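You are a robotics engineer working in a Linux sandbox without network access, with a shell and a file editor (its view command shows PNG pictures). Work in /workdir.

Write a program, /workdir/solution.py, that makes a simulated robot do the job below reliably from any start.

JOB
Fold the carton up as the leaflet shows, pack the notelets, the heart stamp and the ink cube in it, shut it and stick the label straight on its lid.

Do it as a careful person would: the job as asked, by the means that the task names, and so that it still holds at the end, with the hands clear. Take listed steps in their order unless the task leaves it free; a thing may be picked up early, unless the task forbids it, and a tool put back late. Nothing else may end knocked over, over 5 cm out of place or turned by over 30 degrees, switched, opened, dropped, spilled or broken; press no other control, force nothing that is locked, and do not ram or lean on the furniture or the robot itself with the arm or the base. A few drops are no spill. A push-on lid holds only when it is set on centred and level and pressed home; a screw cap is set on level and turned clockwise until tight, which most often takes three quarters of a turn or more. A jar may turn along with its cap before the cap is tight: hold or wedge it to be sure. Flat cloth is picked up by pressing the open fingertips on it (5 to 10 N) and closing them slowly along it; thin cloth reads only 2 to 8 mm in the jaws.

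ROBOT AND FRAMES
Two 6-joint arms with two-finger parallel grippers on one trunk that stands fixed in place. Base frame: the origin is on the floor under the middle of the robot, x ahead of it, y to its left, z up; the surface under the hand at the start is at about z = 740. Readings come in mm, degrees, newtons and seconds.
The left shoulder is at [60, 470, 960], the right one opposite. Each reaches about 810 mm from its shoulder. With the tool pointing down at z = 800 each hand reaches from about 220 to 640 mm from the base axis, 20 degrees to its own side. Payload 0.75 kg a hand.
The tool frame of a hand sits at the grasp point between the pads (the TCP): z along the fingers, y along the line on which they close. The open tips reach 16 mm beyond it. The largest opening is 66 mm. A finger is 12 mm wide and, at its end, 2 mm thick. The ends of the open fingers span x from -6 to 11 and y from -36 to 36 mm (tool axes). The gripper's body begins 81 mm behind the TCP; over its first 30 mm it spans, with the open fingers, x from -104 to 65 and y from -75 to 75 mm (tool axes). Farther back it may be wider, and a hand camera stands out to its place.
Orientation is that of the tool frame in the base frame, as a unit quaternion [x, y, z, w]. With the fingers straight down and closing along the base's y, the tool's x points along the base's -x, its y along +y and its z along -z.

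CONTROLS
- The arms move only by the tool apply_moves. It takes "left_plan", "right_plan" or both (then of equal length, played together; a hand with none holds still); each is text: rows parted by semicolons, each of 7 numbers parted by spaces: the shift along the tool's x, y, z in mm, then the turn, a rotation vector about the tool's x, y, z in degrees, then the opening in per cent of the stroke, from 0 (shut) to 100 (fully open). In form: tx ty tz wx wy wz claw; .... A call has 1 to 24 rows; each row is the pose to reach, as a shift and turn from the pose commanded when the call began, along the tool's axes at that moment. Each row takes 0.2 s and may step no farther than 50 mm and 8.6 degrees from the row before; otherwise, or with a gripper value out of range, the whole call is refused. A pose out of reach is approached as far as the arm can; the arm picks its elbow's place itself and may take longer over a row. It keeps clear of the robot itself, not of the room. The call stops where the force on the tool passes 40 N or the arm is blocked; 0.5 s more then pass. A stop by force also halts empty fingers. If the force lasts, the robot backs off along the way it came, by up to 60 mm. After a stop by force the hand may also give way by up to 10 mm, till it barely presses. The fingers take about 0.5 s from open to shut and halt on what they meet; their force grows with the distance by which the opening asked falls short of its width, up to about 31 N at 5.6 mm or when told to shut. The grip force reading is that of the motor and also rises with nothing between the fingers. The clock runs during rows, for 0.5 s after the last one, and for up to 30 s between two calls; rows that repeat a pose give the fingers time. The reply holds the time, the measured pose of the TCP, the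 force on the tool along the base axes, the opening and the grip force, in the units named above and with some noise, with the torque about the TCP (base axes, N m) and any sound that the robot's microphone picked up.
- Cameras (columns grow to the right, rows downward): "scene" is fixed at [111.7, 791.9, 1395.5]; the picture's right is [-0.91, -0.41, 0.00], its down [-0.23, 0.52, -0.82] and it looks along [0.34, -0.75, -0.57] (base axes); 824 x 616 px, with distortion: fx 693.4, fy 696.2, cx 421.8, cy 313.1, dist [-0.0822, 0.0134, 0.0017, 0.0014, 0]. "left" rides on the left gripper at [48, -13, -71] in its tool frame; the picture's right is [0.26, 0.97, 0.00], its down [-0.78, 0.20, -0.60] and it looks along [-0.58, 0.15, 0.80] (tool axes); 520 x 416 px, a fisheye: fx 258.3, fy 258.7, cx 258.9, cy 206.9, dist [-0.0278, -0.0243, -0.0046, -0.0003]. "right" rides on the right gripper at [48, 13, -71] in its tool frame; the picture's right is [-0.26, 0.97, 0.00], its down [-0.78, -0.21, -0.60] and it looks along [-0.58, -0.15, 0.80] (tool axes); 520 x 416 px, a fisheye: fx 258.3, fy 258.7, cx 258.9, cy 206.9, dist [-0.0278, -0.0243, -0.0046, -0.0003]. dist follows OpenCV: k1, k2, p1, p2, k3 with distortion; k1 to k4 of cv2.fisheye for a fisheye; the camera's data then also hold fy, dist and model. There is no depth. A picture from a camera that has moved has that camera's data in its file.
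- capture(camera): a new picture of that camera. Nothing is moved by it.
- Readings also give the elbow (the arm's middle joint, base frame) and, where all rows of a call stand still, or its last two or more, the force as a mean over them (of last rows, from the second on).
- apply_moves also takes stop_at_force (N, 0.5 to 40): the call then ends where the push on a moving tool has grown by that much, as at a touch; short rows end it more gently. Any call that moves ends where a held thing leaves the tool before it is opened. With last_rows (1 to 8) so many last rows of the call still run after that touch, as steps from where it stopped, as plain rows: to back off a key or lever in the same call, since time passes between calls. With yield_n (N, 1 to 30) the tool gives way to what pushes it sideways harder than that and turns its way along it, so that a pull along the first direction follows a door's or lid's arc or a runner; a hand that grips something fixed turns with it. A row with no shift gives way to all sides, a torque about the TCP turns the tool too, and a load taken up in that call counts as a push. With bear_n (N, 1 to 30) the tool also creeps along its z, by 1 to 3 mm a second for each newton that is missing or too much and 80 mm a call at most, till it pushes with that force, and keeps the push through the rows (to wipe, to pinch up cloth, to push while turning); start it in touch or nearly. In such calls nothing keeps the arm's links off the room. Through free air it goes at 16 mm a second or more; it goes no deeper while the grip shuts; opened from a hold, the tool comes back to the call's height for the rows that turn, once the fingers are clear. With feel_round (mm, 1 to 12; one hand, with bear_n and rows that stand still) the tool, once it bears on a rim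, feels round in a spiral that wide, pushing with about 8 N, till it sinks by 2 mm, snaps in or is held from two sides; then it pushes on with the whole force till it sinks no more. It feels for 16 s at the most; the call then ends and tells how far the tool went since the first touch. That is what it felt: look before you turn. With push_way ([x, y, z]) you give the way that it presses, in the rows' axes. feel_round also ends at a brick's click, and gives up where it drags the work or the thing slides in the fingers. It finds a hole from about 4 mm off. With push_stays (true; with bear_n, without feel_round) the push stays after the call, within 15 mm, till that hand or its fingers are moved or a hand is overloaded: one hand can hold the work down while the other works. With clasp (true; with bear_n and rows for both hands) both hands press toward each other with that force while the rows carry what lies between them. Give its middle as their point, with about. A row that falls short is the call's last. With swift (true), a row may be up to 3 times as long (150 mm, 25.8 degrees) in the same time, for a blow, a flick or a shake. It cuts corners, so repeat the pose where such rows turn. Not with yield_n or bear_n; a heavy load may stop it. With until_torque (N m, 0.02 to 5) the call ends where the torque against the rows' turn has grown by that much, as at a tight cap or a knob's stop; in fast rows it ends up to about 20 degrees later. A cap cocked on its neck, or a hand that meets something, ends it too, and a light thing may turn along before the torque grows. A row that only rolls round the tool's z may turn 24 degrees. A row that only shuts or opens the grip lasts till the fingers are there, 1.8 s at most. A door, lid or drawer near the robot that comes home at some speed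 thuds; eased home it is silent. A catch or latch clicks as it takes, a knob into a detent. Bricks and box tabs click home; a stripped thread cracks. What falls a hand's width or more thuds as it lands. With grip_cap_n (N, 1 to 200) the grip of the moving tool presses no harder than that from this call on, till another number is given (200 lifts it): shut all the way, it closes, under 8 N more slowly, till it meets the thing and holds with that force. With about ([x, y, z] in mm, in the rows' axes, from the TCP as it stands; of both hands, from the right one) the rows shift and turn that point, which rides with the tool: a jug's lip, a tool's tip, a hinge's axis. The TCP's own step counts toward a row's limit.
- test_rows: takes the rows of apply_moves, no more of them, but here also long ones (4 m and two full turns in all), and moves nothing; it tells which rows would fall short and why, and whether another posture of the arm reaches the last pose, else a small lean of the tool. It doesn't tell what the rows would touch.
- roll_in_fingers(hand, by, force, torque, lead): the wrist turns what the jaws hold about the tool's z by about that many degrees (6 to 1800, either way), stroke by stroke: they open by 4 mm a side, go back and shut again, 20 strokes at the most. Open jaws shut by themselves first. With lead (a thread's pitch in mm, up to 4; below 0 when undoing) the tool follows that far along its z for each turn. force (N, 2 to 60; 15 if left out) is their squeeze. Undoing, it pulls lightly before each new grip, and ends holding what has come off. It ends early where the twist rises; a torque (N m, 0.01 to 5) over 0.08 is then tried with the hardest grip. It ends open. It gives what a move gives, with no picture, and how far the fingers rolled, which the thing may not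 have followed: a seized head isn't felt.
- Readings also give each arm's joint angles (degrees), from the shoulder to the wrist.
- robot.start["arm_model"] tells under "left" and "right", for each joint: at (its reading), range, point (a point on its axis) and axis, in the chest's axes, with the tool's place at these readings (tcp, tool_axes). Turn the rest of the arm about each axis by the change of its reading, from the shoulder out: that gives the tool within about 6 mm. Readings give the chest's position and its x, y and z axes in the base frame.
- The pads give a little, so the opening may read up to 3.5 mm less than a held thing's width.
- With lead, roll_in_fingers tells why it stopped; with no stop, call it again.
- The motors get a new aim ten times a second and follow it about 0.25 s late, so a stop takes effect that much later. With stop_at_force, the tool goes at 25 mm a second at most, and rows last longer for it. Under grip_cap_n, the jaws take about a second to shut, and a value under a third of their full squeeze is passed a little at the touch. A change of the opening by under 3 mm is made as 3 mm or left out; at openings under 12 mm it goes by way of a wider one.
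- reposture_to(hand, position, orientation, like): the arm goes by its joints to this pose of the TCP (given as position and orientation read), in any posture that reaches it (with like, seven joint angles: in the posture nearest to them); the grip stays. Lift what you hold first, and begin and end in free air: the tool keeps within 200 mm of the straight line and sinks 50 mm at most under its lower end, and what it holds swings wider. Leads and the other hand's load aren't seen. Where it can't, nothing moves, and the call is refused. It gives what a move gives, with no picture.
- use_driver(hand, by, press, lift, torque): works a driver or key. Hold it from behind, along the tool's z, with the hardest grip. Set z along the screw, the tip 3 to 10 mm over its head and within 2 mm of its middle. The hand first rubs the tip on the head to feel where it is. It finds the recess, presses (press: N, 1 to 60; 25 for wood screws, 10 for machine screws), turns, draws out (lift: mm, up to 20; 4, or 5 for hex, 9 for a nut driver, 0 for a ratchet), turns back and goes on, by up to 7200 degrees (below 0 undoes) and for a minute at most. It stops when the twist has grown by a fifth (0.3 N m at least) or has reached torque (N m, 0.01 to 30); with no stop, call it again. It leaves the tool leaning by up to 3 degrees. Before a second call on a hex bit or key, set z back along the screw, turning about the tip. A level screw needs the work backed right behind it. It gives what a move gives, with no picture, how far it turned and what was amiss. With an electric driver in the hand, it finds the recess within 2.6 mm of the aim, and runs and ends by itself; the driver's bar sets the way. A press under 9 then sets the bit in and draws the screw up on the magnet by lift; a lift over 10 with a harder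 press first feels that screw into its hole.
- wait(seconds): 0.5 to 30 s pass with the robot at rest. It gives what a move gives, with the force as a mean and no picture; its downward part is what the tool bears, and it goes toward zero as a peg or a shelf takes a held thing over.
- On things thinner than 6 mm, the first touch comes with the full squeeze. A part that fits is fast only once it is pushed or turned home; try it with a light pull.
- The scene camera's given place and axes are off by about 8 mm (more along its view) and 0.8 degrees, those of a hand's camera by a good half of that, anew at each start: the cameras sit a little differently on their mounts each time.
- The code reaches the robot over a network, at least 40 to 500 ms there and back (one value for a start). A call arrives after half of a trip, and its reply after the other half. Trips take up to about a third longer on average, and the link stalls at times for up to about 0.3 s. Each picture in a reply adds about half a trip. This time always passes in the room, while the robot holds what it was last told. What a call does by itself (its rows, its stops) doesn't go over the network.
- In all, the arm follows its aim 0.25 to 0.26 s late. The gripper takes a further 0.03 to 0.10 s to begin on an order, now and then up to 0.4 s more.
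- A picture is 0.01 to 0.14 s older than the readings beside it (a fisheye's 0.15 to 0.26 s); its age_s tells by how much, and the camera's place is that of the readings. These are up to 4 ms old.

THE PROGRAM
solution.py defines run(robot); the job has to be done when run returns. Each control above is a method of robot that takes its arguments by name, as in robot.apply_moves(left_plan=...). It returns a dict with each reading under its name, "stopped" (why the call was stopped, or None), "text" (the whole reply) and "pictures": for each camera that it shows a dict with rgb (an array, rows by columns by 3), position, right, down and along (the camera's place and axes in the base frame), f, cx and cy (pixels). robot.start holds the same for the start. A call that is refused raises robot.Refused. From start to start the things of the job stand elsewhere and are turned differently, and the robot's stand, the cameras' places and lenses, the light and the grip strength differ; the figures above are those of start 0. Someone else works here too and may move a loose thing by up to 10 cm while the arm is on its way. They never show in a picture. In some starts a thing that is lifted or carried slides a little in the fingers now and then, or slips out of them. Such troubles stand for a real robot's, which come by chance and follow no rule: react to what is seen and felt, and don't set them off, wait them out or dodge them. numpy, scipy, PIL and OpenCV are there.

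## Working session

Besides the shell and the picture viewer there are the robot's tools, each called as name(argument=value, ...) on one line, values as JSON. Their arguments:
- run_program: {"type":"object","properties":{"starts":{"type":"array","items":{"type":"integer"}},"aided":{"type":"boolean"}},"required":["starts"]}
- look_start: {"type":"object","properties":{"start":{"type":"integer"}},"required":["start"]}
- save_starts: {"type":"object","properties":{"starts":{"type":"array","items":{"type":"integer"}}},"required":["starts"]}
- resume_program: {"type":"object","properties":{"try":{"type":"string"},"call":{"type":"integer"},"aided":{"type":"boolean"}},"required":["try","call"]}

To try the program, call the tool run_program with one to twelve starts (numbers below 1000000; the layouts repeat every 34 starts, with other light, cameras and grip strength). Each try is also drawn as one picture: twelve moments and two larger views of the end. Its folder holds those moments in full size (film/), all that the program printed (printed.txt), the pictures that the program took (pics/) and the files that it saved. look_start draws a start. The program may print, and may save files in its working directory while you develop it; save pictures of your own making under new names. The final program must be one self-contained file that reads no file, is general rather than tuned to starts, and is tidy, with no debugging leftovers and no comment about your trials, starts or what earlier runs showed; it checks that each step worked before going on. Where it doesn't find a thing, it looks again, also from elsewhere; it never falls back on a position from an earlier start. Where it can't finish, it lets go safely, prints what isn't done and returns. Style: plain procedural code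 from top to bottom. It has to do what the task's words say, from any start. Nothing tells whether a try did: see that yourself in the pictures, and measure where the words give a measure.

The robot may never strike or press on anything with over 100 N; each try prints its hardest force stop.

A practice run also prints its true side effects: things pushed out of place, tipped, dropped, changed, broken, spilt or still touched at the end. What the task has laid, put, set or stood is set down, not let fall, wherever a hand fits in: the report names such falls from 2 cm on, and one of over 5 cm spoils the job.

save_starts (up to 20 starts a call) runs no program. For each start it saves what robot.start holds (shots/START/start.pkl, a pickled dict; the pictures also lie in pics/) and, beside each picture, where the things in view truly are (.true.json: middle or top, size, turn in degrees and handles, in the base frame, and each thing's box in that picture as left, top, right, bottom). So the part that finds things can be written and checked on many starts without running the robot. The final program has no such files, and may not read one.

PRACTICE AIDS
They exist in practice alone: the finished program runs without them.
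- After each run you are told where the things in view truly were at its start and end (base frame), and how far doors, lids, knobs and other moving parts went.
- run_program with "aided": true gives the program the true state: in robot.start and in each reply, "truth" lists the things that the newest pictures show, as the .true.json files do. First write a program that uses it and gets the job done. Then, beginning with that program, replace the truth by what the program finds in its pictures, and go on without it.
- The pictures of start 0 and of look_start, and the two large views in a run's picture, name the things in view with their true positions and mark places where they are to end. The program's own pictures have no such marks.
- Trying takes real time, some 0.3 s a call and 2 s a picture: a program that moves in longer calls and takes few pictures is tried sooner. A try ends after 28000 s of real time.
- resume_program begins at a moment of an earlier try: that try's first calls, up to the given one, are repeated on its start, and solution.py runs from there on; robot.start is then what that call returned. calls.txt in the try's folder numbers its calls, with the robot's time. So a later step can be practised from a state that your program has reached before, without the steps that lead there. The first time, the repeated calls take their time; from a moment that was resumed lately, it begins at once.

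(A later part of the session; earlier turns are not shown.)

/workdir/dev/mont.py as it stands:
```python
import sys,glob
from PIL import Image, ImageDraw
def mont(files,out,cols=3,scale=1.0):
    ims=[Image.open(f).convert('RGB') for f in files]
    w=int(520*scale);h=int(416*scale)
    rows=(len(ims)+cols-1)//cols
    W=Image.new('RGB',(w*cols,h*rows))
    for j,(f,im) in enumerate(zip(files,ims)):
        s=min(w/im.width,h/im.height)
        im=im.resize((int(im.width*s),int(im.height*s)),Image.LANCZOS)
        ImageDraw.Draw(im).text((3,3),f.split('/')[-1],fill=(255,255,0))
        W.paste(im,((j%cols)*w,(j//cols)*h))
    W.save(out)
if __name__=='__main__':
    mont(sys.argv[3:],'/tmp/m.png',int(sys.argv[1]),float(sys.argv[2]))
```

```bash
cd /workdir; cat f/a.py
```

```text
"""Fold the gift carton, pack it, shut it and stick the label on its lid.

The hand cameras first measure the arms on the flat blank and then follow the carton's panels from step to step. One hand holds
the carton down while the other bends a panel far enough for it to spring back to where it belongs. Before each step the
carton is slid to a place where both hands have room. Lengths are in mm, angles in degrees and forces in N.
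"""
import re
from functools import lru_cache
from itertools import product

import numpy as np
import cv2
from scipy.optimize import least_squares, minimize
from scipy.spatial import cKDTree
from scipy.spatial.distance import cdist
from scipy.spatial.transform import Rotation as Rot

HANDS = ('left', 'right')
SIDE = {'left': -1, 'right': 1}          # the sign of u on each hand's side of the carton
OTHER = {'left': 'right', 'right': 'left'}
JOINTS = [0, 1, 3, 4, 5, 6]
UPPER_ARM, FOREARM, HAND, ELBOW = 305.9, 300.0, 200.0, 11.2   # three lengths, and the elbow's reading when it is straight
TABLE = 740.0
CARD = 1.5
TIP = np.array([2.7, 0.0, 16.5])         # middle of the shut fingertips, tool axes
STICK = np.array([0.12, 0.72, 0.46, 0.16, 0.20, 0.19])   # degrees that a joint trails its command
SAG = np.array([0.0, 1.05, 0.48, -0.07, 0.0, 0.0])       # degrees that it hangs below its command
STIFF = np.array([43.0, 265.0, 227.0, 78.0, 37.0, 10.4])  # N m per radian
S = {}                                   # all that is known about the arms, the carton and the table


class Failed(Exception):
    pass


# ---------------------------------------------------------------- geometry

def unit(v):
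    v = np.asarray(v, float)
    return v / np.linalg.norm(v)


def rot(axis, deg):
    if isinstance(axis, str):
        axis = np.eye(3)['xyz'.index(axis)]
    return cv2.Rodrigues(unit(axis) * np.radians(deg))[0]


def from_vec(deg):
    return cv2.Rodrigues(np.radians(np.asarray(deg, float)))[0]


def to_vec(R):
    return Rot.from_matrix(R).as_rotvec(degrees=True)


def axes(z, y):
    """Tool axes with the fingers along z that close as nearly along y as they can."""
    z = unit(z)
    x = unit(np.cross(y, z))
    return np.column_stack([x, np.cross(z, x), z])


# ---------------------------------------------------------------- the arms

def forward(h, q, jacobian=False):
    m = S['model'][h]
    R, t, points, ways = np.eye(3), np.zeros(3), [], []
    for point, axis, turn in zip(m['point'], m['axis'], np.radians(q - m['at'])):
        points.append(R @ point + t)
        ways.append(R @ axis)
        r = cv2.Rodrigues(axis * turn)[0]
        t = t + R @ (point - r @ point)
        R = R @ r
    p = R @ m['tcp'] + t
    if jacobian:
        return p, R @ m['axes'], np.vstack([np.cross(ways, p - np.array(points)).T, 100 * np.array(ways).T]), points
    return p, R @ m['axes']


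def inverse(h, p, R, q):
    """Joint angles near q for a pose, and by how much they miss it."""
    q = np.array(q, float)
    for _ in range(40):
        p0, R0, J, _ = forward(h, q, True)
        miss = np.r_[p - p0, 100 * np.radians(to_vec(R @ R0.T))]
        if np.linalg.norm(miss) < 0.01:
            break
        step = np.linalg.solve(J.T @ J + np.eye(6), J.T @ miss)
        q += np.degrees(step) * 0.4 / max(0.4, abs(step).max())
    return q, np.linalg.norm(miss)


def next_joints(h, p, R, q):
    """Like inverse, for the next row of a path: near a straight wrist the forearm rolls little and the hand leans a bit instead."""
    start, q = q, np.array(q, float)
    for _ in range(25):
        p0, R0, J, _ = forward(h, q, True)
        J[:3] += np.cross(J[3:].T / 100, R0 @ TIP).T
        drag = 40 * max(0, 1 - abs(q[4] - S['offset'][h][4]) / 20)
        J = np.vstack([J, np.eye(6)[3] * drag])
        miss = np.r_[p - p0 + (R - R0) @ TIP, 100 * np.radians(to_vec(R @ R0.T)), drag * np.radians(start[3] - q[3])]
        step = np.linalg.solve(J.T @ J + np.eye(6), J.T @ miss)
        q += np.degrees(step) * 0.4 / max(0.4, abs(step).max())
        if abs(step).max() < 1e-5:
            break
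    return q, max(np.linalg.norm(miss[:3]), np.linalg.norm(miss[3:6]) / 14)


def margin(h, q):
    limits = S['model'][h]['range']
    return np.minimum(q - limits[:, 0], limits[:, 1] - q).min(-1)


def postures(h, p, R):
    """The joint angles of the usual posture for any array of poses, and the degrees (or millimetres of reach) to spare."""
    x, y, z = np.moveaxis(p - HAND * R[..., 2] - S['model'][h]['point'][1], -1, 0)
    heading, out = np.arctan2(y, x), np.hypot(x, y)
    span = np.hypot(out, z)
    upper = np.arctan2(z, out) + np.arccos(np.clip((span ** 2 + UPPER_ARM ** 2 - FOREARM ** 2) / (2 * UPPER_ARM * span), -1, 1))
    fore = np.arctan2(z - UPPER_ARM * np.sin(upper), out - UPPER_ARM * np.cos(upper))
    along = np.stack([np.cos(fore) * np.cos(heading), np.cos(fore) * np.sin(heading), np.sin(fore)], -1)
    across = np.stack([-np.sin(heading), np.cos(heading), 0 * heading], -1)
    W = np.stack([along, across, np.cross(across, along)], -2) @ R
    roll, bend, spin = np.arctan2(W[..., 1, 2], W[..., 2, 2]), np.arccos(np.clip(W[..., 0, 2], -1, 1)), np.arctan2(W[..., 0, 1], -W[..., 0, 0])
    q = np.degrees(np.stack([SIDE[h] * heading, -upper, upper - fore, SIDE[h] * roll, bend, SIDE[h] * spin], -1))
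    q += np.array([0, 90 - ELBOW, ELBOW, 0, 0, 0]) - S['offset'][h]
    return q, np.minimum(margin(h, q), UPPER_ARM + FOREARM - 3 - span)


def read_pose(h):
    r = S['reply']
    return np.array(r[h + '_position'], float), Rot.from_quat(r[h + '_orientation']).as_matrix()


def read_joints(h):
    return inverse(h, *read_pose(h), np.array(S['reply'][h + '_joint angles'])[JOINTS])[0]


def opening(h):
    return S['reply'][h + '_width']


def now(h):
    """Where the tool truly is."""
    return forward(h, read_joints(h) + S['offset'][h])


def begin(robot):
    S.update(robot=robot, reply=robot.start, model={}, offset={}, mount={}, command={}, joints={}, lead={}, trim={}, grip={},
             adrift=set(HANDS), clicked=False, load={}, holds={}, packed=[], lean=dict.fromkeys(HANDS, 1.6), shunned=[], tint={},
             place=np.array([350.0, 0.0, -90.0]), angles=dict.fromkeys(NAMES[1:], 0.0), unsure={}, slots={},
             things={'stand': box((-10, 0, 645), 0, (400, 2000, 400))})
    S['given mount'] = {}
    chest = np.array(robot.start['chest position'])
    for h in HANDS:
        m = robot.start['arm_model'][h]
        S['model'][h] = dict(at=np.array(m['at'])[JOINTS], range=np.array(m['range'])[JOINTS],
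                             point=np.array(m['point'])[JOINTS] + chest, axis=[unit(m['axis'][j]) for j in JOINTS],
                             tcp=m['tcp'] + chest, axes=Rot.from_matrix(np.transpose(m['tool_axes'])).as_matrix())
        p, R = read_pose(h)
        c, Rc = given_pose(robot.start['pictures'][h])
        S['mount'][h] = S['given mount'][h] = (R.T @ (c - p), R.T @ Rc)
        S['offset'][h] = np.zeros(6)
        S['command'][h] = (p, R)
        S['joints'][h] = read_joints(h)
        S['lead'][h] = np.zeros(6)
        S['trim'][h] = np.zeros(6)
        S['grip'][h] = 100.0


def aim(h):
    """The true pose that the hand was last sent to."""
    return forward(h, S['joints'][h] + S['offset'][h])


def halt(hands, why):
    """End a step that was stopped; the robot now counts from where these hands are."""
    for h in hands:
        S['joints'][h], S['lead'][h] = read_joints(h), np.zeros(6)
        S['command'][h] = forward(h, S['joints'][h] - SAG)
    S['adrift'].update(hands)
    raise Failed(why)


def wait(seconds):
    S['reply'] = S['robot'].wait(seconds=seconds)
    if S['reply']['stopped']:
        halt(HANDS, S['reply']['stopped'])


def restate(h):
    """Give a hand its commanded pose anew: after a stop the robot counts from where the hand is."""
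    p, R = S['command'][h]
    try:
        S['reply'] = S['robot'].reposture_to(hand=h, position=list(p), orientation=list(Rot.from_matrix(R).as_quat()),
                                             like=S['reply'][h + '_joint angles'])
    except S['robot'].Refused:
        return
    S['adrift'].discard(h)
    if S['reply']['stopped']:
        S['adrift'].update(HANDS)


def send(rows, **options):
    """Play rows of commanded poses (p, R, grip), for one hand or both."""
    while all(rows.values()):
        fine = {h: [S['command'][h] + (S['grip'][h],)] for h in rows}
        for row in zip(*rows.values()):
            count = max(len(between(fine[h][-1], pose, 49, 8.4, np.zeros(3))) for h, pose in zip(rows, row))
            for h, pose in zip(rows, row):
                fine[h] += between(fine[h][-1], pose, 49, 8.4, np.zeros(3), count)
        plans = {h + '_plan': '; '.join(' '.join('%.3f' % v for v in np.r_[R0.T @ (p - p0), to_vec(R0.T @ R), g]) for p, R, g in poses[:24])
                 for h, ((p0, R0, _), *poses) in fine.items()}
        S['reply'] = reply = S['robot'].apply_moves(**plans, **options)
        S['clicked'] |= 'click' in str(reply.get('heard'))
        stop = reply['stopped']
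        done = int(re.search(r'row (\d+)', stop)[1]) if stop and 'row' in stop else 24
        for h, poses in fine.items():
            p, R, S['grip'][h] = poses[:done + 1][-1]
            S['command'][h], rows[h] = (p, R), poses[done + 1:]
        if stop and 'left the tool' in stop:
            # Card that springs from between the fingers is no reason to end.
            S['adrift'].update(HANDS)
            for h in HANDS * 3:
                if h in S['adrift']:
                    restate(h)
            for h in list(S['adrift']):
                wanted, S['command'][h] = S['command'][h], forward(h, read_joints(h) - SAG)
                send({h: [wanted + (S['grip'][h],)]})
        elif stop:
            halt(HANDS, stop)
        for h, key in product(rows, reply):
            if key.startswith(h) and 'out of reach' in key:
                S['adrift'].add(h)
                if max(map(float, re.findall(r'short by ([\d.]+) mm', str(reply[key]))), default=np.inf) > 8:
                    halt([h], 'a pose was out of reach')


def strain(h, q, force, point=TIP):
    """How far the joints' commands must lie ahead for a point of the tool to push with this force."""
    _, R, J, _ = forward(h, q + S['offset'][h], True)
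    return np.degrees(J.T @ np.r_[force, np.cross(R @ point, force) / 100] / 1000 / STIFF)


def press(h, force, point=TIP, shares=(1,)):
    """Stay where the hand is and push with this force."""
    q = S['joints'][h] = read_joints(h)
    S['lead'][h] = np.zeros(6)
    send({h: [forward(h, q - SAG + strain(h, q, share * np.array(force, float), point)) + (S['grip'][h],) for share in shares]})


def follow(paths, rest=1, push={}, **options):
    """Take the hands through true poses (p, R, grip), one to a row, leading each joint by its friction."""
    rows, ends = {}, {}
    count = max(map(len, paths.values())) + rest
    for h, path in paths.items():
        q, lead, rows[h] = S['joints'][h], S['lead'][h], []
        for p, R, g in path:
            new, miss = next_joints(h, p, R, q + S['offset'][h])
            new -= S['offset'][h]
            if miss > 1 or margin(h, new) < 1.2:
                raise Failed('the %s hand does not reach %s %s' % (h, np.round(p), np.round(new)))
            lead = np.clip(lead + 4 * (new - q), -STICK, STICK)
            q = new
            rows[h].append(forward(h, q + lead - SAG + S['trim'][h] + (strain(h, q, *push[h]) if h in push else 0)) + (g,))
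        rows[h] += rows[h][-1:] * (count - len(path))
        ends[h] = q, lead
    for h in ends:
        S['joints'][h], S['lead'][h] = ends[h]
    send(rows, **options)


def between(a, b, step=25.0, turn=6.0, point=TIP, least=1):
    """Poses from a (left out) to b, with the given point of the tool on a straight line."""
    start, end = a[0] + a[1] @ point, b[0] + b[1] @ point
    w = to_vec(a[1].T @ b[1])
    n = int(max(least, np.ceil(np.linalg.norm(end - start) / step), np.ceil(np.linalg.norm(w) / turn)))
    path = []
    for t in np.arange(1, n + 1) / n:
        R = a[1] @ from_vec(w * t)
        path.append((start + t * (end - start) - R @ point, R, b[2]))
    return path


def route(h, poses, step=25.0, turn=6.0):
    """Rows through the poses (p, R) or (p, R, grip), from where the hand was last sent."""
    path, last = [], aim(h) + (S['grip'][h],)
    for pose in poses:
        pose = (np.asarray(pose[0], float), pose[1], pose[2] if len(pose) > 2 else last[2])
        path += between(last, pose, step, turn)
        last = pose
    return path


def go(h, *poses, step=25.0, turn=6.0, **options):
    follow({h: route(h, poses, step, turn)}, **options)


def settle(h, within=0.8, tries=4):
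    """In free air, nudge the joints until the fingertips are where they were sent."""
    for _ in range(tries):
        (p, R), (p0, R0) = aim(h), now(h)
        if np.linalg.norm(p + R @ TIP - p0 - R0 @ TIP) < within:
            break
        miss = S['joints'][h] - read_joints(h)
        lead = S['lead'][h].copy()
        for j in np.flatnonzero(abs(miss) > 0.04):
            if lead[j] * np.sign(miss[j]) < 0.9 * STICK[j]:
                lead[j] = np.sign(miss[j]) * STICK[j]
                S['trim'][h][j] *= 0.5
            else:
                S['trim'][h][j] += 0.8 * miss[j]
        S['lead'][h] = lead
        send({h: [forward(h, S['joints'][h] + lead - SAG + S['trim'][h]) + (S['grip'][h],)] * 2})
```

```bash
cd /workdir; cat f/e.py; cat f/b; ls f; cat f/lg
```

```text
# ---------------------------------------------------------------- the first look round

# Views as (mm ahead, mm to the hand's own side, height, lean to that side, lean ahead, the camera's side)
HIGH_VIEWS = [(-20, 110, 280, 0, 0, -90), (0, 130, 170, 15, 0, 0), (-20, 70, 160, 22, -12, -50)]
LOW_VIEWS = [(0, 40, 60, 22, 12, -55), (0, 30, 60, 28, -10, 50), (-10, 20, 60, 18, 30, 0)]
ASIDE = (-10, 310, 290, 0, 0, -90)


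def view_pose(h, view, x=350, y=0):
    s, (ahead, aside, z, du, dv, az) = SIDE[h], view
    return over(x + ahead, y - s * aside, z, tilt(s * du, dv, 90 - s * (90 - az)))


def stand_aside(h):
    travel(h, view_pose(h, ASIDE))


def take_views(views, x=350, y=0):
    """Pictures from both hands in turn, while the other stands aside."""
    pics = []
    for h in HANDS:
        for pose in [view_pose(h, view, x, y) for view in views]:
            if is_free(h, pose):
                travel(h, pose)
                pics.append(look(h))
        stand_aside(h)
    return pics


def map_things(pics):
    for pic in pics:
        pic['pose'] = camera_pose(pic['hand'], pic['q'])
    map_table(pics)
    for name in SIZE:
        search(name, pics)


def survey():
    """Find everything on the table, and measure the arms and the cameras on the flat blank."""
    pics, fitted, places = [], [], []
    for h in sorted(HANDS, key=lambda h: -abs(now(h)[0][1])):
        stand_aside(h)
        pics.append(look(h))
    pics += take_views(HIGH_VIEWS)
    for pic in pics:
        place = search_place(pic, {})[0]
        if place is not None and fit_rim(pic, place):
            fitted.append(pic)
            places.append(place)
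    if min(sum(pic['hand'] == h for pic in fitted) for h in HANDS) < 2:
        raise Failed('the flat carton is not seen well')
    groups = [(np.median(places, 0), fitted)]
    place, misfit = calibrate(groups)
    if misfit > 2.5:
        raise Failed('the pictures of the flat carton do not agree')
    S['place'] = place
    map_things(pics)
    for pic in take_views(LOW_VIEWS, np.clip(place[0], 320, 400), np.clip(place[1], -80, 80)):
        found = search_place(pic, {}, place)[0]
        if found is not None and fit_rim(pic, found):
            if np.linalg.norm(found - place) > 14:
                place = found
                groups.append((place, []))
            groups[-1][1].append(pic)
    S['place'], misfit = calibrate(groups)
    if misfit > 2.5:
        raise Failed('the pictures of the flat carton do not agree')
    map_things(pics)


# ---------------------------------------------------------------- watching the carton

def parked(h):
    return at(SIDE[h] * 190, 0, 150, tilt(SIDE[h] * 10, 0, own(h)), 100)


def front_view(h):
    return at(SIDE[h] * 150, -30, 130, tilt(SIDE[h] * 8, 0, -90), 100)


def along_wing(h):
    return at(SIDE[h] * 80, -40, 130, tilt(SIDE[h] * 8, 0, -90), 100)


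def visit(h, pose):
    """Travel to a view, unless the hand is about there or cannot be; True if it is there."""
    p, R = aim(h)
    if np.linalg.norm(p - pose[0]) < 25 and np.linalg.norm(to_vec(R.T @ pose[1])) < 8:
        return True
    for view in (pose, back(pose, 0, 50), (pose[0] + [50, 0, 20],) + pose[1:], (pose[0] + [-50, -SIDE[h] * 50, 20],) + pose[1:]):
        if is_free(h, view, 10):
            travel(h, view)
            return True
    return False


def observe(h, view=parked, also=None):
    """Look at the carton with one hand, from one view or two, and update its place and angles; returns how far it has moved."""
    before, more = S['place'], [look(h)] if also and visit(h, also(h)) else []
    for pose in (view and view(h), front_view(h) if view is parked else parked(h), view_pose(h, HIGH_VIEWS[0])):
        if pose and not visit(h, pose):
            continue
        pic = look(h)
        fit = track([pic] + more, before, S['angles'], S['unsure'])
        halfway = {**S['angles'], **{name: np.mean(limits) for name, limits in S['unsure'].items()}}
        for angles in (S['angles'], halfway)[:1 + bool(S['unsure'])]:
            if fit[2] < 0.75 or np.linalg.norm(fit[0] - before) > 12:
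                found = search_place(pic, angles, before)[0]
                if found is not None:
                    fit = max(fit, track([pic] + more, found, angles, S['unsure']), key=lambda fit: fit[2])
        if fit[2] > 0.55:
            S['place'], S['angles'] = fit[:2]
            return np.linalg.norm((S['place'] - before) * [1, 1, 1.5])
        more = []
    raise Failed('the carton does not look as it should')


# ---------------------------------------------------------------- holding the carton down and dragging it

def on_flap(h):
    return at(SIDE[h] * 143, 0, 4, tilt(SIDE[h] * 20, 0, own(h)), 100)


def on_base(h):
    return at(SIDE[h] * 17, -8, 4, tilt(SIDE[h] * 17, 0, 90 + SIDE[h] * 68), 0)


def on_side(h):
    """The fingers astride a side wall; once the carton is packed they lean away from where the tuck flap will swing."""
    v, z, lean = (-12, 35, -33) if len(S['packed']) == 3 else (-10, 32, -25)
    return at(SIDE[h] * 73, v, z, tilt(0, lean, -90), 60)


def on_wall(h):
    """The fingers astride the front wall, so that the leaning hand stays between the wings."""
    return at(-SIDE[h] * 18, -46, 32, tilt(SIDE[h] * 15, 0, own(h)), 50)


def on_outer(h):
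    """The shut fingertips on a flat outer wall, with the hand turned to suit the arm and not the carton."""
    origin, M = frame(S['place'])
    x, y, _ = origin + SIDE[h] * 112 * M[:, 0]
    return opened(over(x, y, 2.5, tilt(SIDE[h] * 15, np.clip((340 - x) / 8, -20, 15), own(h))), 0)


def on_floor(h):
    return at(SIDE[h] * 15, 0, 2.5, tilt(SIDE[h] * 12, 0, own(h)), 100 if max(S['angles']['front'], S['angles']['back']) < 20 else 66)


def on_floor_across(h):
    return at(0, 0, 2.5, tilt(0, 12 if S['place'][0] < 330 else -8, -90), 100)


def on_lid(h):
    return at(0, 0, 51, tilt(SIDE[h] * 5, 0, own(h)), 100)


def on_board(h):
    """The shut fingertips on a free part of the parts board, well away from the carton."""
    (centre, R, half), carton = S['things']['board'], cKDTree(carton_points())
    spots = sorted(product((-52, 52), (-115, -45, 45, 115)), key=lambda spot: 2 * abs(spot[1]) - carton.query(centre + R @ [*spot, half[2]])[0])
    for x, y, _ in (centre + R @ [*spot, 0] for spot in spots):
        for lean in (0, 20):
            pose = opened(over(x, y, BOARD[2] + 2, tilt(0, -lean, -90)), 0)
            if is_free(h, back(pose, 0, 8), 7) and is_free(h, back(pose, 25, 50), 7):
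                return pose
    raise Failed('there is no room for a finger on the parts board')


CLAMPS = (on_side, on_wall)


def touch(h, spot, force):
    """Bring a hand to a spot, watched by the other if that is free, and push down or clamp there."""
    if not S['holds']:
        visit(OTHER[h], parked(OTHER[h]))
    travel(h, back(spot(h), 25, 50))
    if not S['holds'] and observe(OTHER[h]) > 15:
        raise Failed('the carton has been moved')
    S['holds'][h], pose = spot, spot(h)
    go(h, back(pose, 0, 8), step=25, rest=0)
    go(h, pose, step=4, rest=0)
    if spot in CLAMPS:
        go(h, opened(pose, 0), rest=3, grip_cap_n=20)
        if spot is on_side and not 2 < opening(h) < 10:
            raise Failed('the side wall is not between the fingers')
    press(h, [0, 0, -force], shares=(0.25, 0.5, 0.75, 1))


def release():
    """Take the hands that hold the carton off it."""
    holds, S['holds'] = S['holds'], {}
    for h, spot in holds.items():
        press(h, [0, 0, 2])
        pose = now(h) + (55 if spot in CLAMPS else S['grip'][h],)
        if spot in CLAMPS:
            path = [back(pose, distance) for distance in (0, 0, 0, 8, 18, 32, 45)]
            path += [(path[-1][0] + SIDE[h] * aside * frame(S['place'])[1][:, 0],) + pose[1:] for aside in (15, 35)]
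        else:
            path = [back(pose, 0, z) for z in (5, 12, 30, 60)]
        follow({h: path}, rest=0, grip_cap_n=200)
    for h in holds:
        visit(h, parked(h))


def pinned():
    """Whether the parts board lies on a flap of the flat blank."""
    return S['angles']['front'] < 80 and box_gap(carton_points(), *S['things']['board']).min() < 4


def drag_ways():
    """The ways {hand: spot} to take hold of the carton for dragging it, and whether each can also turn it."""
    angles = S['angles']
    floors = [on_floor, on_floor_across] if angles['back'] < 20 else [on_floor]
    if angles['lid'] > 75:
        return [({h: on_lid}, False) for h in HANDS]
    if min(angles['left top'], angles['right top']) > 80:
        overhung = angles['tuck'] > 30 and angles['lid'] > -12
        return [({h: spot}, True) for spot in ([on_side] if overhung else CLAMPS) for h in HANDS]
    if angles['front'] > 80:
        return [({h: on_wall}, True) for h in HANDS] + [({h: on_floor}, False) for h in HANDS]
    if pinned():
        return [({'left': spot, 'right': on_board}, False) for spot in floors + [on_outer]]
    return [(dict.fromkeys(HANDS, on_outer), True)] + [({h: spot}, False) for spot in floors for h in HANDS]


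def drag(goal, way):
    """Slide the carton to a place."""
    release()
    forces = {h: {on_side: 1, on_wall: 1, on_lid: 8, on_board: 10}.get(spot, 20 if pinned() else 12) for h, spot in way.items()}
    for h, spot in way.items():
        touch(h, spot, forces[h])
    for h in set(HANDS) - set(way):
        stand_aside(h)
    move, paths, push = goal - S['place'], {}, {}
    n = int(max(np.linalg.norm(move[:2]) / 12, abs(move[2]) / 3)) + 2
    turns, shifts = carried(S['place'] + np.outer(np.arange(1, n + 1) / n, move))
    for h in (h for h in way if way[h] is not on_board):
        p, R = now(h)
        paths[h] = [(M @ p + t, M @ R, S['grip'][h]) for M, t in zip(turns, shifts)]
        taut = SIDE[h] * 0.2 * frame(goal)[1][:, 0] * (way[h] is on_outer)
        push[h] = forces[h] * (0.3 * unit(paths[h][-1][0] - p + 1e-6) + taut - [0, 0, 1]), TIP
    follow(paths, push=push)
    S['place'] = goal
    release()
    observe(next(iter(way)))


# ---------------------------------------------------------------- choosing where the carton lies for a step

def carried(places):
    """The turns and shifts that take the carton from where it is to each of these places."""
    origin, M = frame(S['place'])
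    turns = Rot.from_rotvec(places[:, 2:] * [0, 0, 1], degrees=True).as_matrix() @ M.T
    return turns, np.c_[places[:, :2], np.full(len(places), TABLE)] - turns @ origin


def joint_ease(needs, places):
    """For each place of the carton, the degrees that the joints have to spare on these paths [(hand, poses)]."""
    turns, shifts = carried(places)
    ease = []
    for h, path in needs:
        p, R = [np.array([pose[k] for pose in path]) for k in (0, 1)]
        q, spare = postures(h, p @ turns.transpose(0, 2, 1) + shifts[:, None], turns[:, None] @ R)
        jump = abs(np.diff(q, axis=1)).max((1, 2), initial=0)
        ease.append(np.minimum(np.minimum(spare - 1.5, q[..., 4] / 2 - 4).min(1), 100 - jump))
    return np.min(ease, 0)


def hand_ease(needs, place):
    """The millimetres that the hands have to spare to the things round the carton, with the carton at this place."""
    (turn,), (shift,) = carried(place[None])
    balls = np.vstack([hand_at(h, pose) for h, path in needs for pose in path])
    return (clearance(balls[:, :3] @ turn.T + shift) - balls[:, 3]).min() - 4


def price(ease):
    return 20 * np.exp(-np.maximum(ease, -30) / 3)


def drag_plans():
    """The places that the carton may be dragged to, its own first, and for each the effort and the way of holding it."""
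    yaws = np.r_[S['place'][2], np.arange(-130, -49, 10)]
    places = np.vstack([S['place'], np.stack(np.meshgrid(np.arange(260, 481, 12.0), np.arange(-200, 201, 16.0), yaws), -1).reshape(-1, 3)])
    ways, efforts = [way for way in drag_ways() if not set(way[0]) & set(S['load'])], []
    for way, turns in ways:
        needs = holding(way)
        ease = joint_ease(needs, places)
        ease = np.minimum(ease, min(ease[0], hand_ease(needs, places[0])))
        efforts.append(price(2 * ease) + (3 if turns else np.where(places[:, 2] == yaws[0], 4, np.inf)))
    effort = np.min(efforts, 0) + np.linalg.norm((places - places[0]) * [1, 1, 2], axis=1) / 120
    effort[0] = 0
    for place in S['shunned']:
        effort += 8 * (np.linalg.norm((places - place) * [1, 1, 2], axis=1) < 35)
    return places, effort, [ways[k][0] for k in np.argmin(efforts, 0)]


def holding(way):
    return [(h, [spot(h), back(spot(h), 25, 50)]) for h, spot in way.items() if spot is not on_board]


def best_place(needs, places, effort, ways, gap=2):
    """The cost of doing these paths at the best of the places, with this gap round the carton, and the number of that place."""
    joints, best = joint_ease(needs, places), (np.inf, None)
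    turns, shifts = placed(S['place'], S['angles'])
    points = (np.einsum('nij,nj->ni', turns[EDGE_PANEL], EDGE_POINT) + shifts[EDGE_PANEL])[::2]
    touching = (clearance(points) < 3).sum()
    for i in np.argsort(price(joints) + effort):
        if price(joints[i]) + effort[i] >= min(best[0], 200):
            break
        turns, shifts = carried(S['place'] + np.outer(np.arange(1, 11) / 10, places[i] - S['place']))
        moved = points @ turns.transpose(0, 2, 1) + shifts[:, None]
        ease = min(joints[i], clearance(moved[-1]).min() - gap, moved[-1][moved[-1][:, 2] < TABLE + 5, 0].min() - S['table edge'] + 12)
        if price(ease) + effort[i] < best[0]:
            total = price(min(ease, hand_ease(needs + holding(ways[i] if i else {}), places[i]))) + effort[i]
            if total < best[0] and (clearance(moved) < 3).sum(1).max() <= 1.2 * touching:
                best = total, i
    return best


def arrange(options, needs, extra=lambda option: 0):
    """Of several ways to do a step, pick the easiest and drag the carton to where it can be done; needs(option) gives its paths."""
    for attempt in range(5):
        (places, effort, ways), best = drag_plans(), (200, None, None)
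        effort[1:] += 2 * attempt
        for option in sorted(options, key=extra):
            if extra(option) < best[0]:
                cost, i = best_place(needs(option), places, effort, ways)
                best = min(best, (cost + extra(option), i, option), key=lambda plan: plan[0])
        cost, i, option = best
        if cost > 14 and (attempt == 0 or pinned()):
            # First bring the carton to where it has room and can be turned.
            turning = dict.fromkeys(HANDS, on_outer) if S['angles']['front'] < 80 else drag_ways()[0][0]
            i = best_place(holding(turning), places, effort / 4, ways, 14)[1] or i
        if i is None:
            break
        if i == 0:
            return option
        drag(places[i], ways[i])
    raise Failed('the carton cannot be brought to a place with room for this')


def carry(h, path):
    """Take a loaded hand to the start of path() over the carton, with the other hand watching whether that has moved."""
    for _ in range(3):
        if joint_ease([(h, path())], S['place'][None])[0] < 0 or hand_ease([(h, path())], S['place']) < -2:
            arrange([h], lambda h: [(h, path())])
        visit(OTHER[h], parked(OTHER[h]))
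        travel(h, path()[0])
        if observe(OTHER[h]) < 8:
            return
    raise Failed('the carton does not lie still')


def prepare(hands, paths, spot):
    """Arrange the carton for one of these hands to follow its paths while the other holds it at a spot; returns the working hand."""
    holds = {h: {OTHER[h]: spot} for h in hands}
    h = arrange(hands, lambda h: [(h, path) for path in paths(h)] + holding(holds[h]), lambda h: 2 * (S['holds'] != holds[h]))
    if S['holds'] != holds[h]:
        release()
        touch(OTHER[h], spot, 5 if spot is on_side else 21)
    return h
cd /workdir/f; cat a.py b.py c.py d.py e.py g.py dbg.py > ../solution.py; echo "$1" >> ../solution.py; python3 -m pyflakes ../solution.py 2>/dev/null | head; python3 -c "exec(open('/workdir/solution.py').read())"
a.py
allmock
b
b.py
c.py
d.py
dbg.py
e.py
fake.py
g.py
lg
off.py
old
sub.py
t1.py
t10.py
t11.py
t12.py
t13.py
t14.py
t15.py
t16.py
t17.py
t18.py
t19.py
t2.py
t20.py
t21.py
t22.py
t23.py
t24.py
t25.py
t26.py
t27.py
t28.py
t29.py
t3.py
t30.py
t31.py
t32.py
t33.py
t4.py
t5.py
t6.py
t7.py
t8.py
t9.py
x1.py
x2.py
x3.py
x4.py
#!/bin/bash
# lg RUN FROM TO : compact log
awk -v a=$2 -v b=$3 '{n=$1; gsub(/[^0-9]/,"",n)} $1 ~ /^[0-9]+$/ {cur=$1+0} cur>=a && cur<=b' /workdir/runs/$1/log.txt | sed "s/[][']//g" | sed -E 's/ (rt|ri|ro|rfe|rbe|lfe|lbe|lt|lo|fr|ba|lw|rw)=(8[3-9]|9[0-5])//g; s/  +/ /g' | grep -v "look, look\|NOTE [0-9]* stopped in" | cut -c1-220
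```

```bash
cd /workdir; sed -n 310,334p f/g.py; cat f/dbg.py; cd runs/083_start233/pics; python3 /workdir/dev/mont.py 4 0.8 417_left.png 423_left.png 434_left.png 447_left.png 449_left.png 494_left.png 542_left.png 563_left.png 567_left.png 573_left.png 620_left.png 667_left.png; cp /tmp/m.png /tmp/m233.png; cd ../../083_start234/pics;  python3 /workdir/dev/mont.py 4 0.8 537_left.png 543_left.png 555_left.png 567_left.png 569_left.png 585_left.png 589_left.png 595_left.png 650_left.png 653_right.png 664_left.png 676_left.png; cp /tmp/m.png /tmp/m234.png
```

```text
def roll_side(h):
    prepare([h], lambda h: [roll_path(h)], on_base)
    S['unsure'] = {h + ' outer': (20, 95), h + ' inner': (-40, 100)}
    for _ in range(3):
        observe(h, front_view)
        if min(angles_of(h + ' top')) > 80:
            break
        path, S['clicked'] = roll_path(h), False
        travel(h, path[0])
        go(h, path[1], step=15, rest=0)
        follow({h: path[2:]}, rest=0)
        for grip, force in ((2.9, 14), (2.9, 14), (0, 22)):
            if S['clicked'] or not latch(h, grip, force):
                break
        send({h: [opened(S['command'][h], 40)] * 3})
        go(h, back(now(h), 55), rest=0)
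        if S['clicked']:
            break
        S['angles'].update(zip(chain(h + ' inner'), (60, 50, 50)))
    else:
        raise Failed('the %s inner wall does not click home' % h)
    S['angles'].update(dict.fromkeys(chain(h + ' inner'), 90))



# ---------------------------------------------------------------- development aids
import pickle, os, sys, time
np.set_printoptions(precision=1, suppress=True, linewidth=220)
HIGH = 100; MOCK = False; RESUME = None; STOP = 99; TRUE = {}; LOG = []; QUIET = False
def short(n): return ''.join(w[0] for w in n.split()) if ' ' in n else n[:2]
def long_name(n): return n[7:].replace(' wall top',' top').replace(' lid wing',' wing').replace(' wall','').replace(' flap','')
def true_place(truth):
    T={t['name']:t for t in truth or []}
    K={'carton':(0,0),'carton front wall':(0,-46),'carton back wall':(0,46),'carton left outer wall':(-75.7,0),'carton right outer wall':(75.7,0)}
    N=[n for n in T if n in K]
    if 'carton' not in T and len(N)<2: return None
    if 'carton' in T and len(N)<3: return np.r_[T['carton']['centre'][:2],T['carton']['yaw']]
    A=np.array([K[n] for n in N],float);B=np.array([T[n].get('pivot',T[n]['centre'])[:2] for n in N])
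    a=(A-A.mean(0))@[1,1j];b=(B-B.mean(0))@[1,1j];yaw=np.angle((b*a.conj()).sum())
    if 'carton' in T: yaw=np.radians(T['carton']['yaw']+np.clip((np.degrees(yaw)-T['carton']['yaw']+180)%360-180,-.5,.5))
    c=B.mean(0)@[1,1j]-np.exp(1j*yaw)*(A.mean(0)@[1,1j])
    return np.array([c.real,c.imag,np.degrees(yaw)])
class Spy:
    def __init__(s,robot): s.r=robot;s.start=robot.start;s.Refused=robot.Refused;s.n=0;s.truth=robot.start.get('truth');s.t=0
    def __getattr__(s,name):
        f=getattr(s.r,name)
        def g(**kw):
            r=f(**kw);s.n+=1;s.truth=r.get('truth');s.t=r.get('time',s.t)
            TRUE.update({t['name']:t for t in s.truth or []})
            if not MOCK and 'left_position' in r and S.get('offset'):
                old=S['reply'];S['reply']=r;o,M=frame(S['place'])
                say('   %d %s %s'%(s.n,[fr.f_code.co_name for fr in frames()][::-1][-3:],' '.join('%s%s e%s w%.1f g%.0f f%s'%(h[0],local(h),M.T@(now(h)[0]+now(h)[1]@TIP-aim(h)[0]-aim(h)[1]@TIP),opening(h),r[h+'_grip_force'],np.array(r[h+'_ft_force']).round()) for h in HANDS if local(h)[2]<HIGH))+' '+' '.join('%s=%.0f'%(short(long_name(t['name'])),t['now']) for t in s.truth or [] if 'now' in t and t['name'].startswith('carton') and abs(t['now'])>3),False);S['reply']=old
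            for k in r:
                if not k.startswith(('left_','right_','chest','left joints','right joints')) and k not in('text','time','truth','pictures','taken','stops so far') and r[k]: say('   NOTE %d %s %s'%(s.n,k,str(r[k])[:150]),k!='heard' or r[k]!='click')
            return r
        return g
def frames():
    f=sys._getframe(2)
    while f:
        if f.f_code.co_name not in('g','send','follow','wrapped','<module>','insist','run','_run','<lambda>') and f.f_globals is globals(): yield f
        f=f.f_back
_print=print
def say(text,loud=True):
    if loud and (MOCK or text.startswith(('Trouble','end','Not done','The '))): _print(text[:110])
    if loud and not MOCK:
        with open('loud.txt','a') as f: f.write(text+'\n')
    if not MOCK:
        with open('log.txt','a') as f: f.write(text+'\n')
TROUBLES=[0,3]
def print(*a):
    say(' '.join(map(str,a)))
    if a[0]=='Trouble:' and not MOCK:
        TROUBLES[0]+=1
        if TROUBLES[0]>=TROUBLES[1]: raise SystemExit
_track,_observe,_insist,_run,_spot_thing,_calibrate,_best_place,_drag,_look,_label_in_hand,_slid,_find_top=track,observe,insist,run,spot_thing,calibrate,best_place,drag,look,label_in_hand,slid,find_top
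LAST={}
def track(pics,place,angles,unsure):
    fit=_track(pics,place,angles,unsure);LAST['q']=fit[2]
    pickle.dump(dict(pic={k:v for k,v in pics[0].items() if k not in('rgb','balanced','pink','light','card','hidden','small','fingers')},place=place,angles=angles,unsure=unsure,fit=fit,truth=S['robot'].truth),open('trk_%d.pkl'%S['robot'].n,'wb'))
    return fit
def look(h):
    pic=_look(h);pic['n']=S['robot'].n;return pic
def observe(h,*a):
    if MOCK:
        view=a[0] if a else parked
        if len(a)>1 and a[1] and not visit(h,a[1](h)): print('Trouble: no second view')
        if view: visit(h,view(h))
        look(h);return 0
    try: return _observe(h,*a)
    finally:
        t=S['robot'].truth or [];p=true_place(t);T={long_name(x['name']):x['now'] for x in t if 'now' in x and x['name'].startswith('carton')}
        bad={k for k in T if k in S['angles'] and abs(T[k]-S['angles'][k])>7}
        e=None if p is None else S['place']-p
        say(' [%d] %s q%.2f %s e%s %s'%(S['robot'].n,h[0],LAST.get('q',0),S['place'].round().astype(int),e,' '.join('%s %.0f/%.0f'%(short(k),S['angles'][k],T.get(k,np.nan)) for k in NAMES if k in S['unsure'] or k in bad)),not QUIET or LAST.get('q',0)<.7 or bool(bad&set(S['unsure'])))
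def spot_thing(pic,name,*a):
    ok=_spot_thing(pic,name,*a)
    if ok and name in TRUE: say('   spot %s %.2f e%s'%(name,LAST['like'],(S['things'][name][0]-TRUE[name]['centre'])),bool(a))
    elif not ok: say('   no %s %.2f [%d]'%(name,LAST['like'],pic['n']),bool(a))
    return ok
def find_top(pic,name,z,low,high):
    if MOCK: return np.r_[(np.array(low)+high)/2,z,S['place'][2]],.9
    r=_find_top(pic,name,z,low,high);LAST['like']=r[1];say('   top %s %s %.2f [%d] true %s'%(name,r[0],r[1],pic['n'],{k:TRUE[name].get(k) for k in('centre','yaw','tilt')} if name in TRUE else ''),False)
    pickle.dump(dict(pic={k:v for k,v in pic.items() if k not in('rgb','balanced','pink','light','card','hidden','small','fingers')},args=(name,z,low,high),r=r),open('top_%d_%s.pkl'%(pic['n'],name[:3]),'wb'));return r
def calibrate(groups):
    r=_calibrate(groups);p=true_place(list(TRUE.values()))
    print('   cal',[len(g[1]) for g in groups],'misfit %.1f'%r[1],r[0],'e',None if p is None else r[0]-p);return r
def best_place(*a):
    r=_best_place(*a);LAST.setdefault('costs',[]).append(r[0]);return r
def drag(goal,way):
    print('   drag',S['place'].round(),'->',goal.round(),' '.join(h[0]+':'+f.__name__[3:] for h,f in way.items()),'cost %.0f'%min(LAST['costs']));LAST['costs']=[];_drag(goal,way)
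def label_in_hand(h,style):
    r=_label_in_hand(h,style) if not MOCK else (style,0,57);print('   in hand',style,r,'%.2f'%LAST.get('like',0));return r
def slid(h,name,style):
    r=_slid(h,name,style);print('   slid',style,r,'%.2f'%LAST.get('like',0));return r
COUNT=[0]
def insist(step,*a):
    k=COUNT[0];COUNT[0]+=1;R=S['robot']
    if RESUME and k<RESUME[1]: return
    if k>=STOP: raise SystemExit
    if not MOCK: pickle.dump(dict({key:v for key,v in S.items() if key not in('robot','reply','holds')},n=R.n,holds={h:f.__name__ for h,f in S['holds'].items()},reply={key:v for key,v in S['reply'].items() if key!='pictures'}),open('mark_%d.pkl'%k,'wb'))
    t0=time.process_time();LAST['costs']=[];n0=R.n;TROUBLES[0]=0
    if not MOCK: print('#%d'%k,step.__name__,*a,'call',R.n,'t %.0f'%R.t)
    _insist(step,*a)
    if MOCK: print('#%d'%k,step.__name__,*a,'t %.0f'%R.t,'cpu %.0f'%(time.process_time()-t0),'cost %.0f'%min(LAST['costs'][-2:] or [0]),list(S['holds']))
_begin=begin
def begin(robot):
    _begin(robot) if not RESUME else S.update(robot=robot)
    if RESUME:
        st=pickle.load(open('/workdir/runs/%s/mark_%d.pkl'%RESUME,'rb'));robot.n=st.pop('n');S.update(st);S.setdefault('tint',{})
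        if 'hold' in st: S['holds']=dict([st['hold']] if st['hold'] else [])
        S['holds']={h:globals()[f] for h,f in S['holds'].items()}
def run(robot):
    global RESUME,STOP
    if not MOCK and robot.start.get('time',0)<1: RESUME=None;STOP=99
    elif not MOCK and os.path.exists('/workdir/f/exp.py'): exec(open('/workdir/f/exp.py').read(),globals())
    if MOCK: exec(open('/workdir/f/fake.py').read(),globals())
    try: _run(Spy(robot))
    except SystemExit: pass
    if not MOCK: print('end call',S['robot'].n,'t %.0f'%S['robot'].t)
_width_for=width_for
def width_for(h,t):
    r=_width_for(h,t);say('   width for %d: %.1f now %.1f'%(t,r,opening(h)),False);return r
```

View /tmp/m233.png

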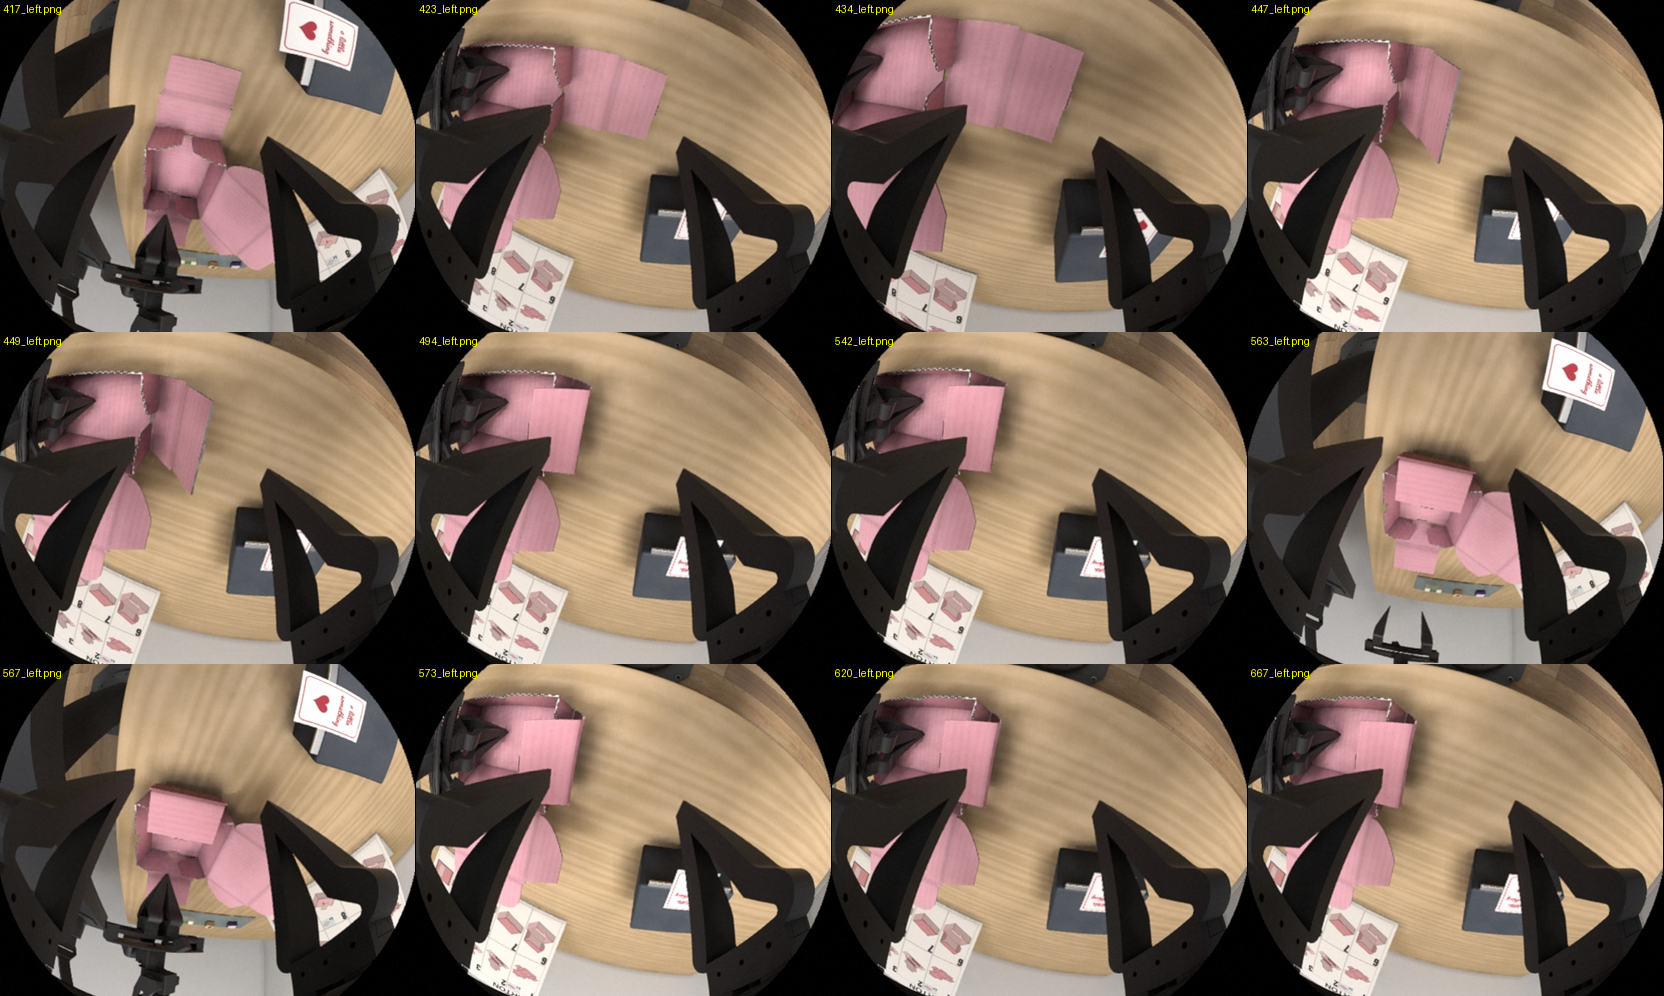

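View /tmp/m234.png

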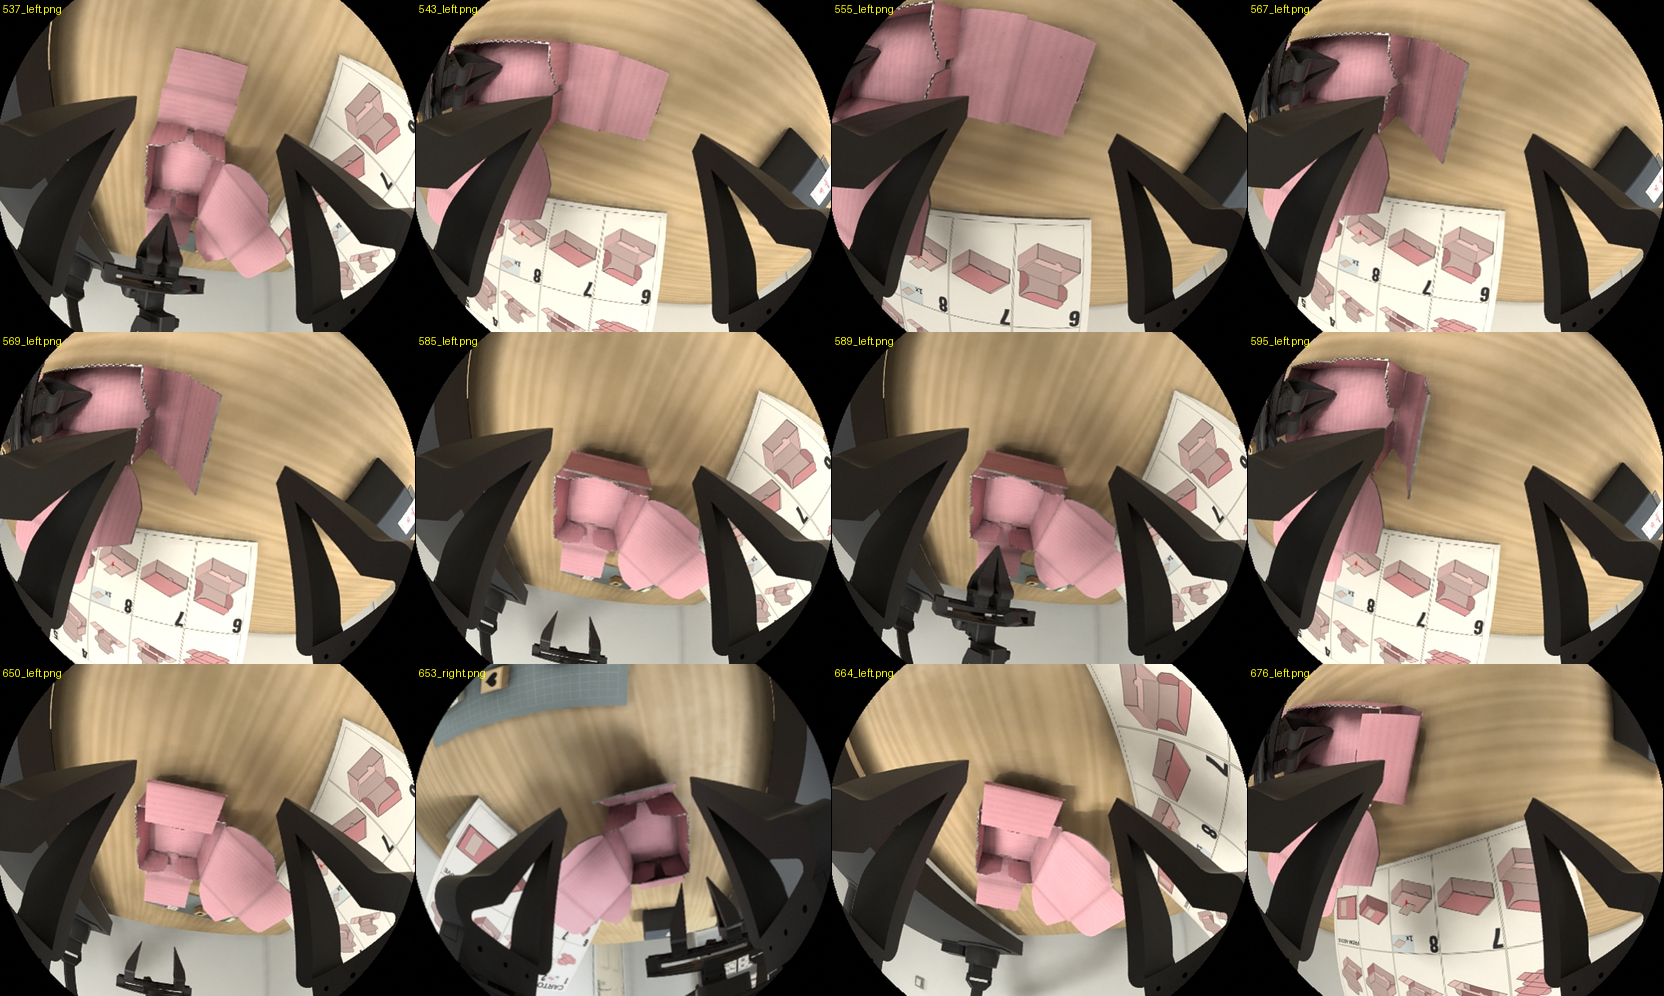

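```bash
cd /workdir/f; mkdir -p old/v083 && cp -n a.py b.py c.py d.py e.py g.py old/v083/; ./b "HIGH=140;TROUBLES[1]=2;QUIET=True
_ins2=insist
def insist(step,*a):
    if COUNT[0]>=13: raise SystemExit
    _ins2(step,*a)
"; ls exp.py; tail -8 ../solution.py; nproc
```

```text
def width_for(h,t):
    r=_width_for(h,t);say('   width for %d: %.1f now %.1f'%(t,r,opening(h)),False);return r
HIGH=140;TROUBLES[1]=2;QUIET=True
_ins2=insist
def insist(step,*a):
    if COUNT[0]>=13: raise SystemExit
    _ins2(step,*a)

2ls: cannot access 'exp.py': No such file or directory
```

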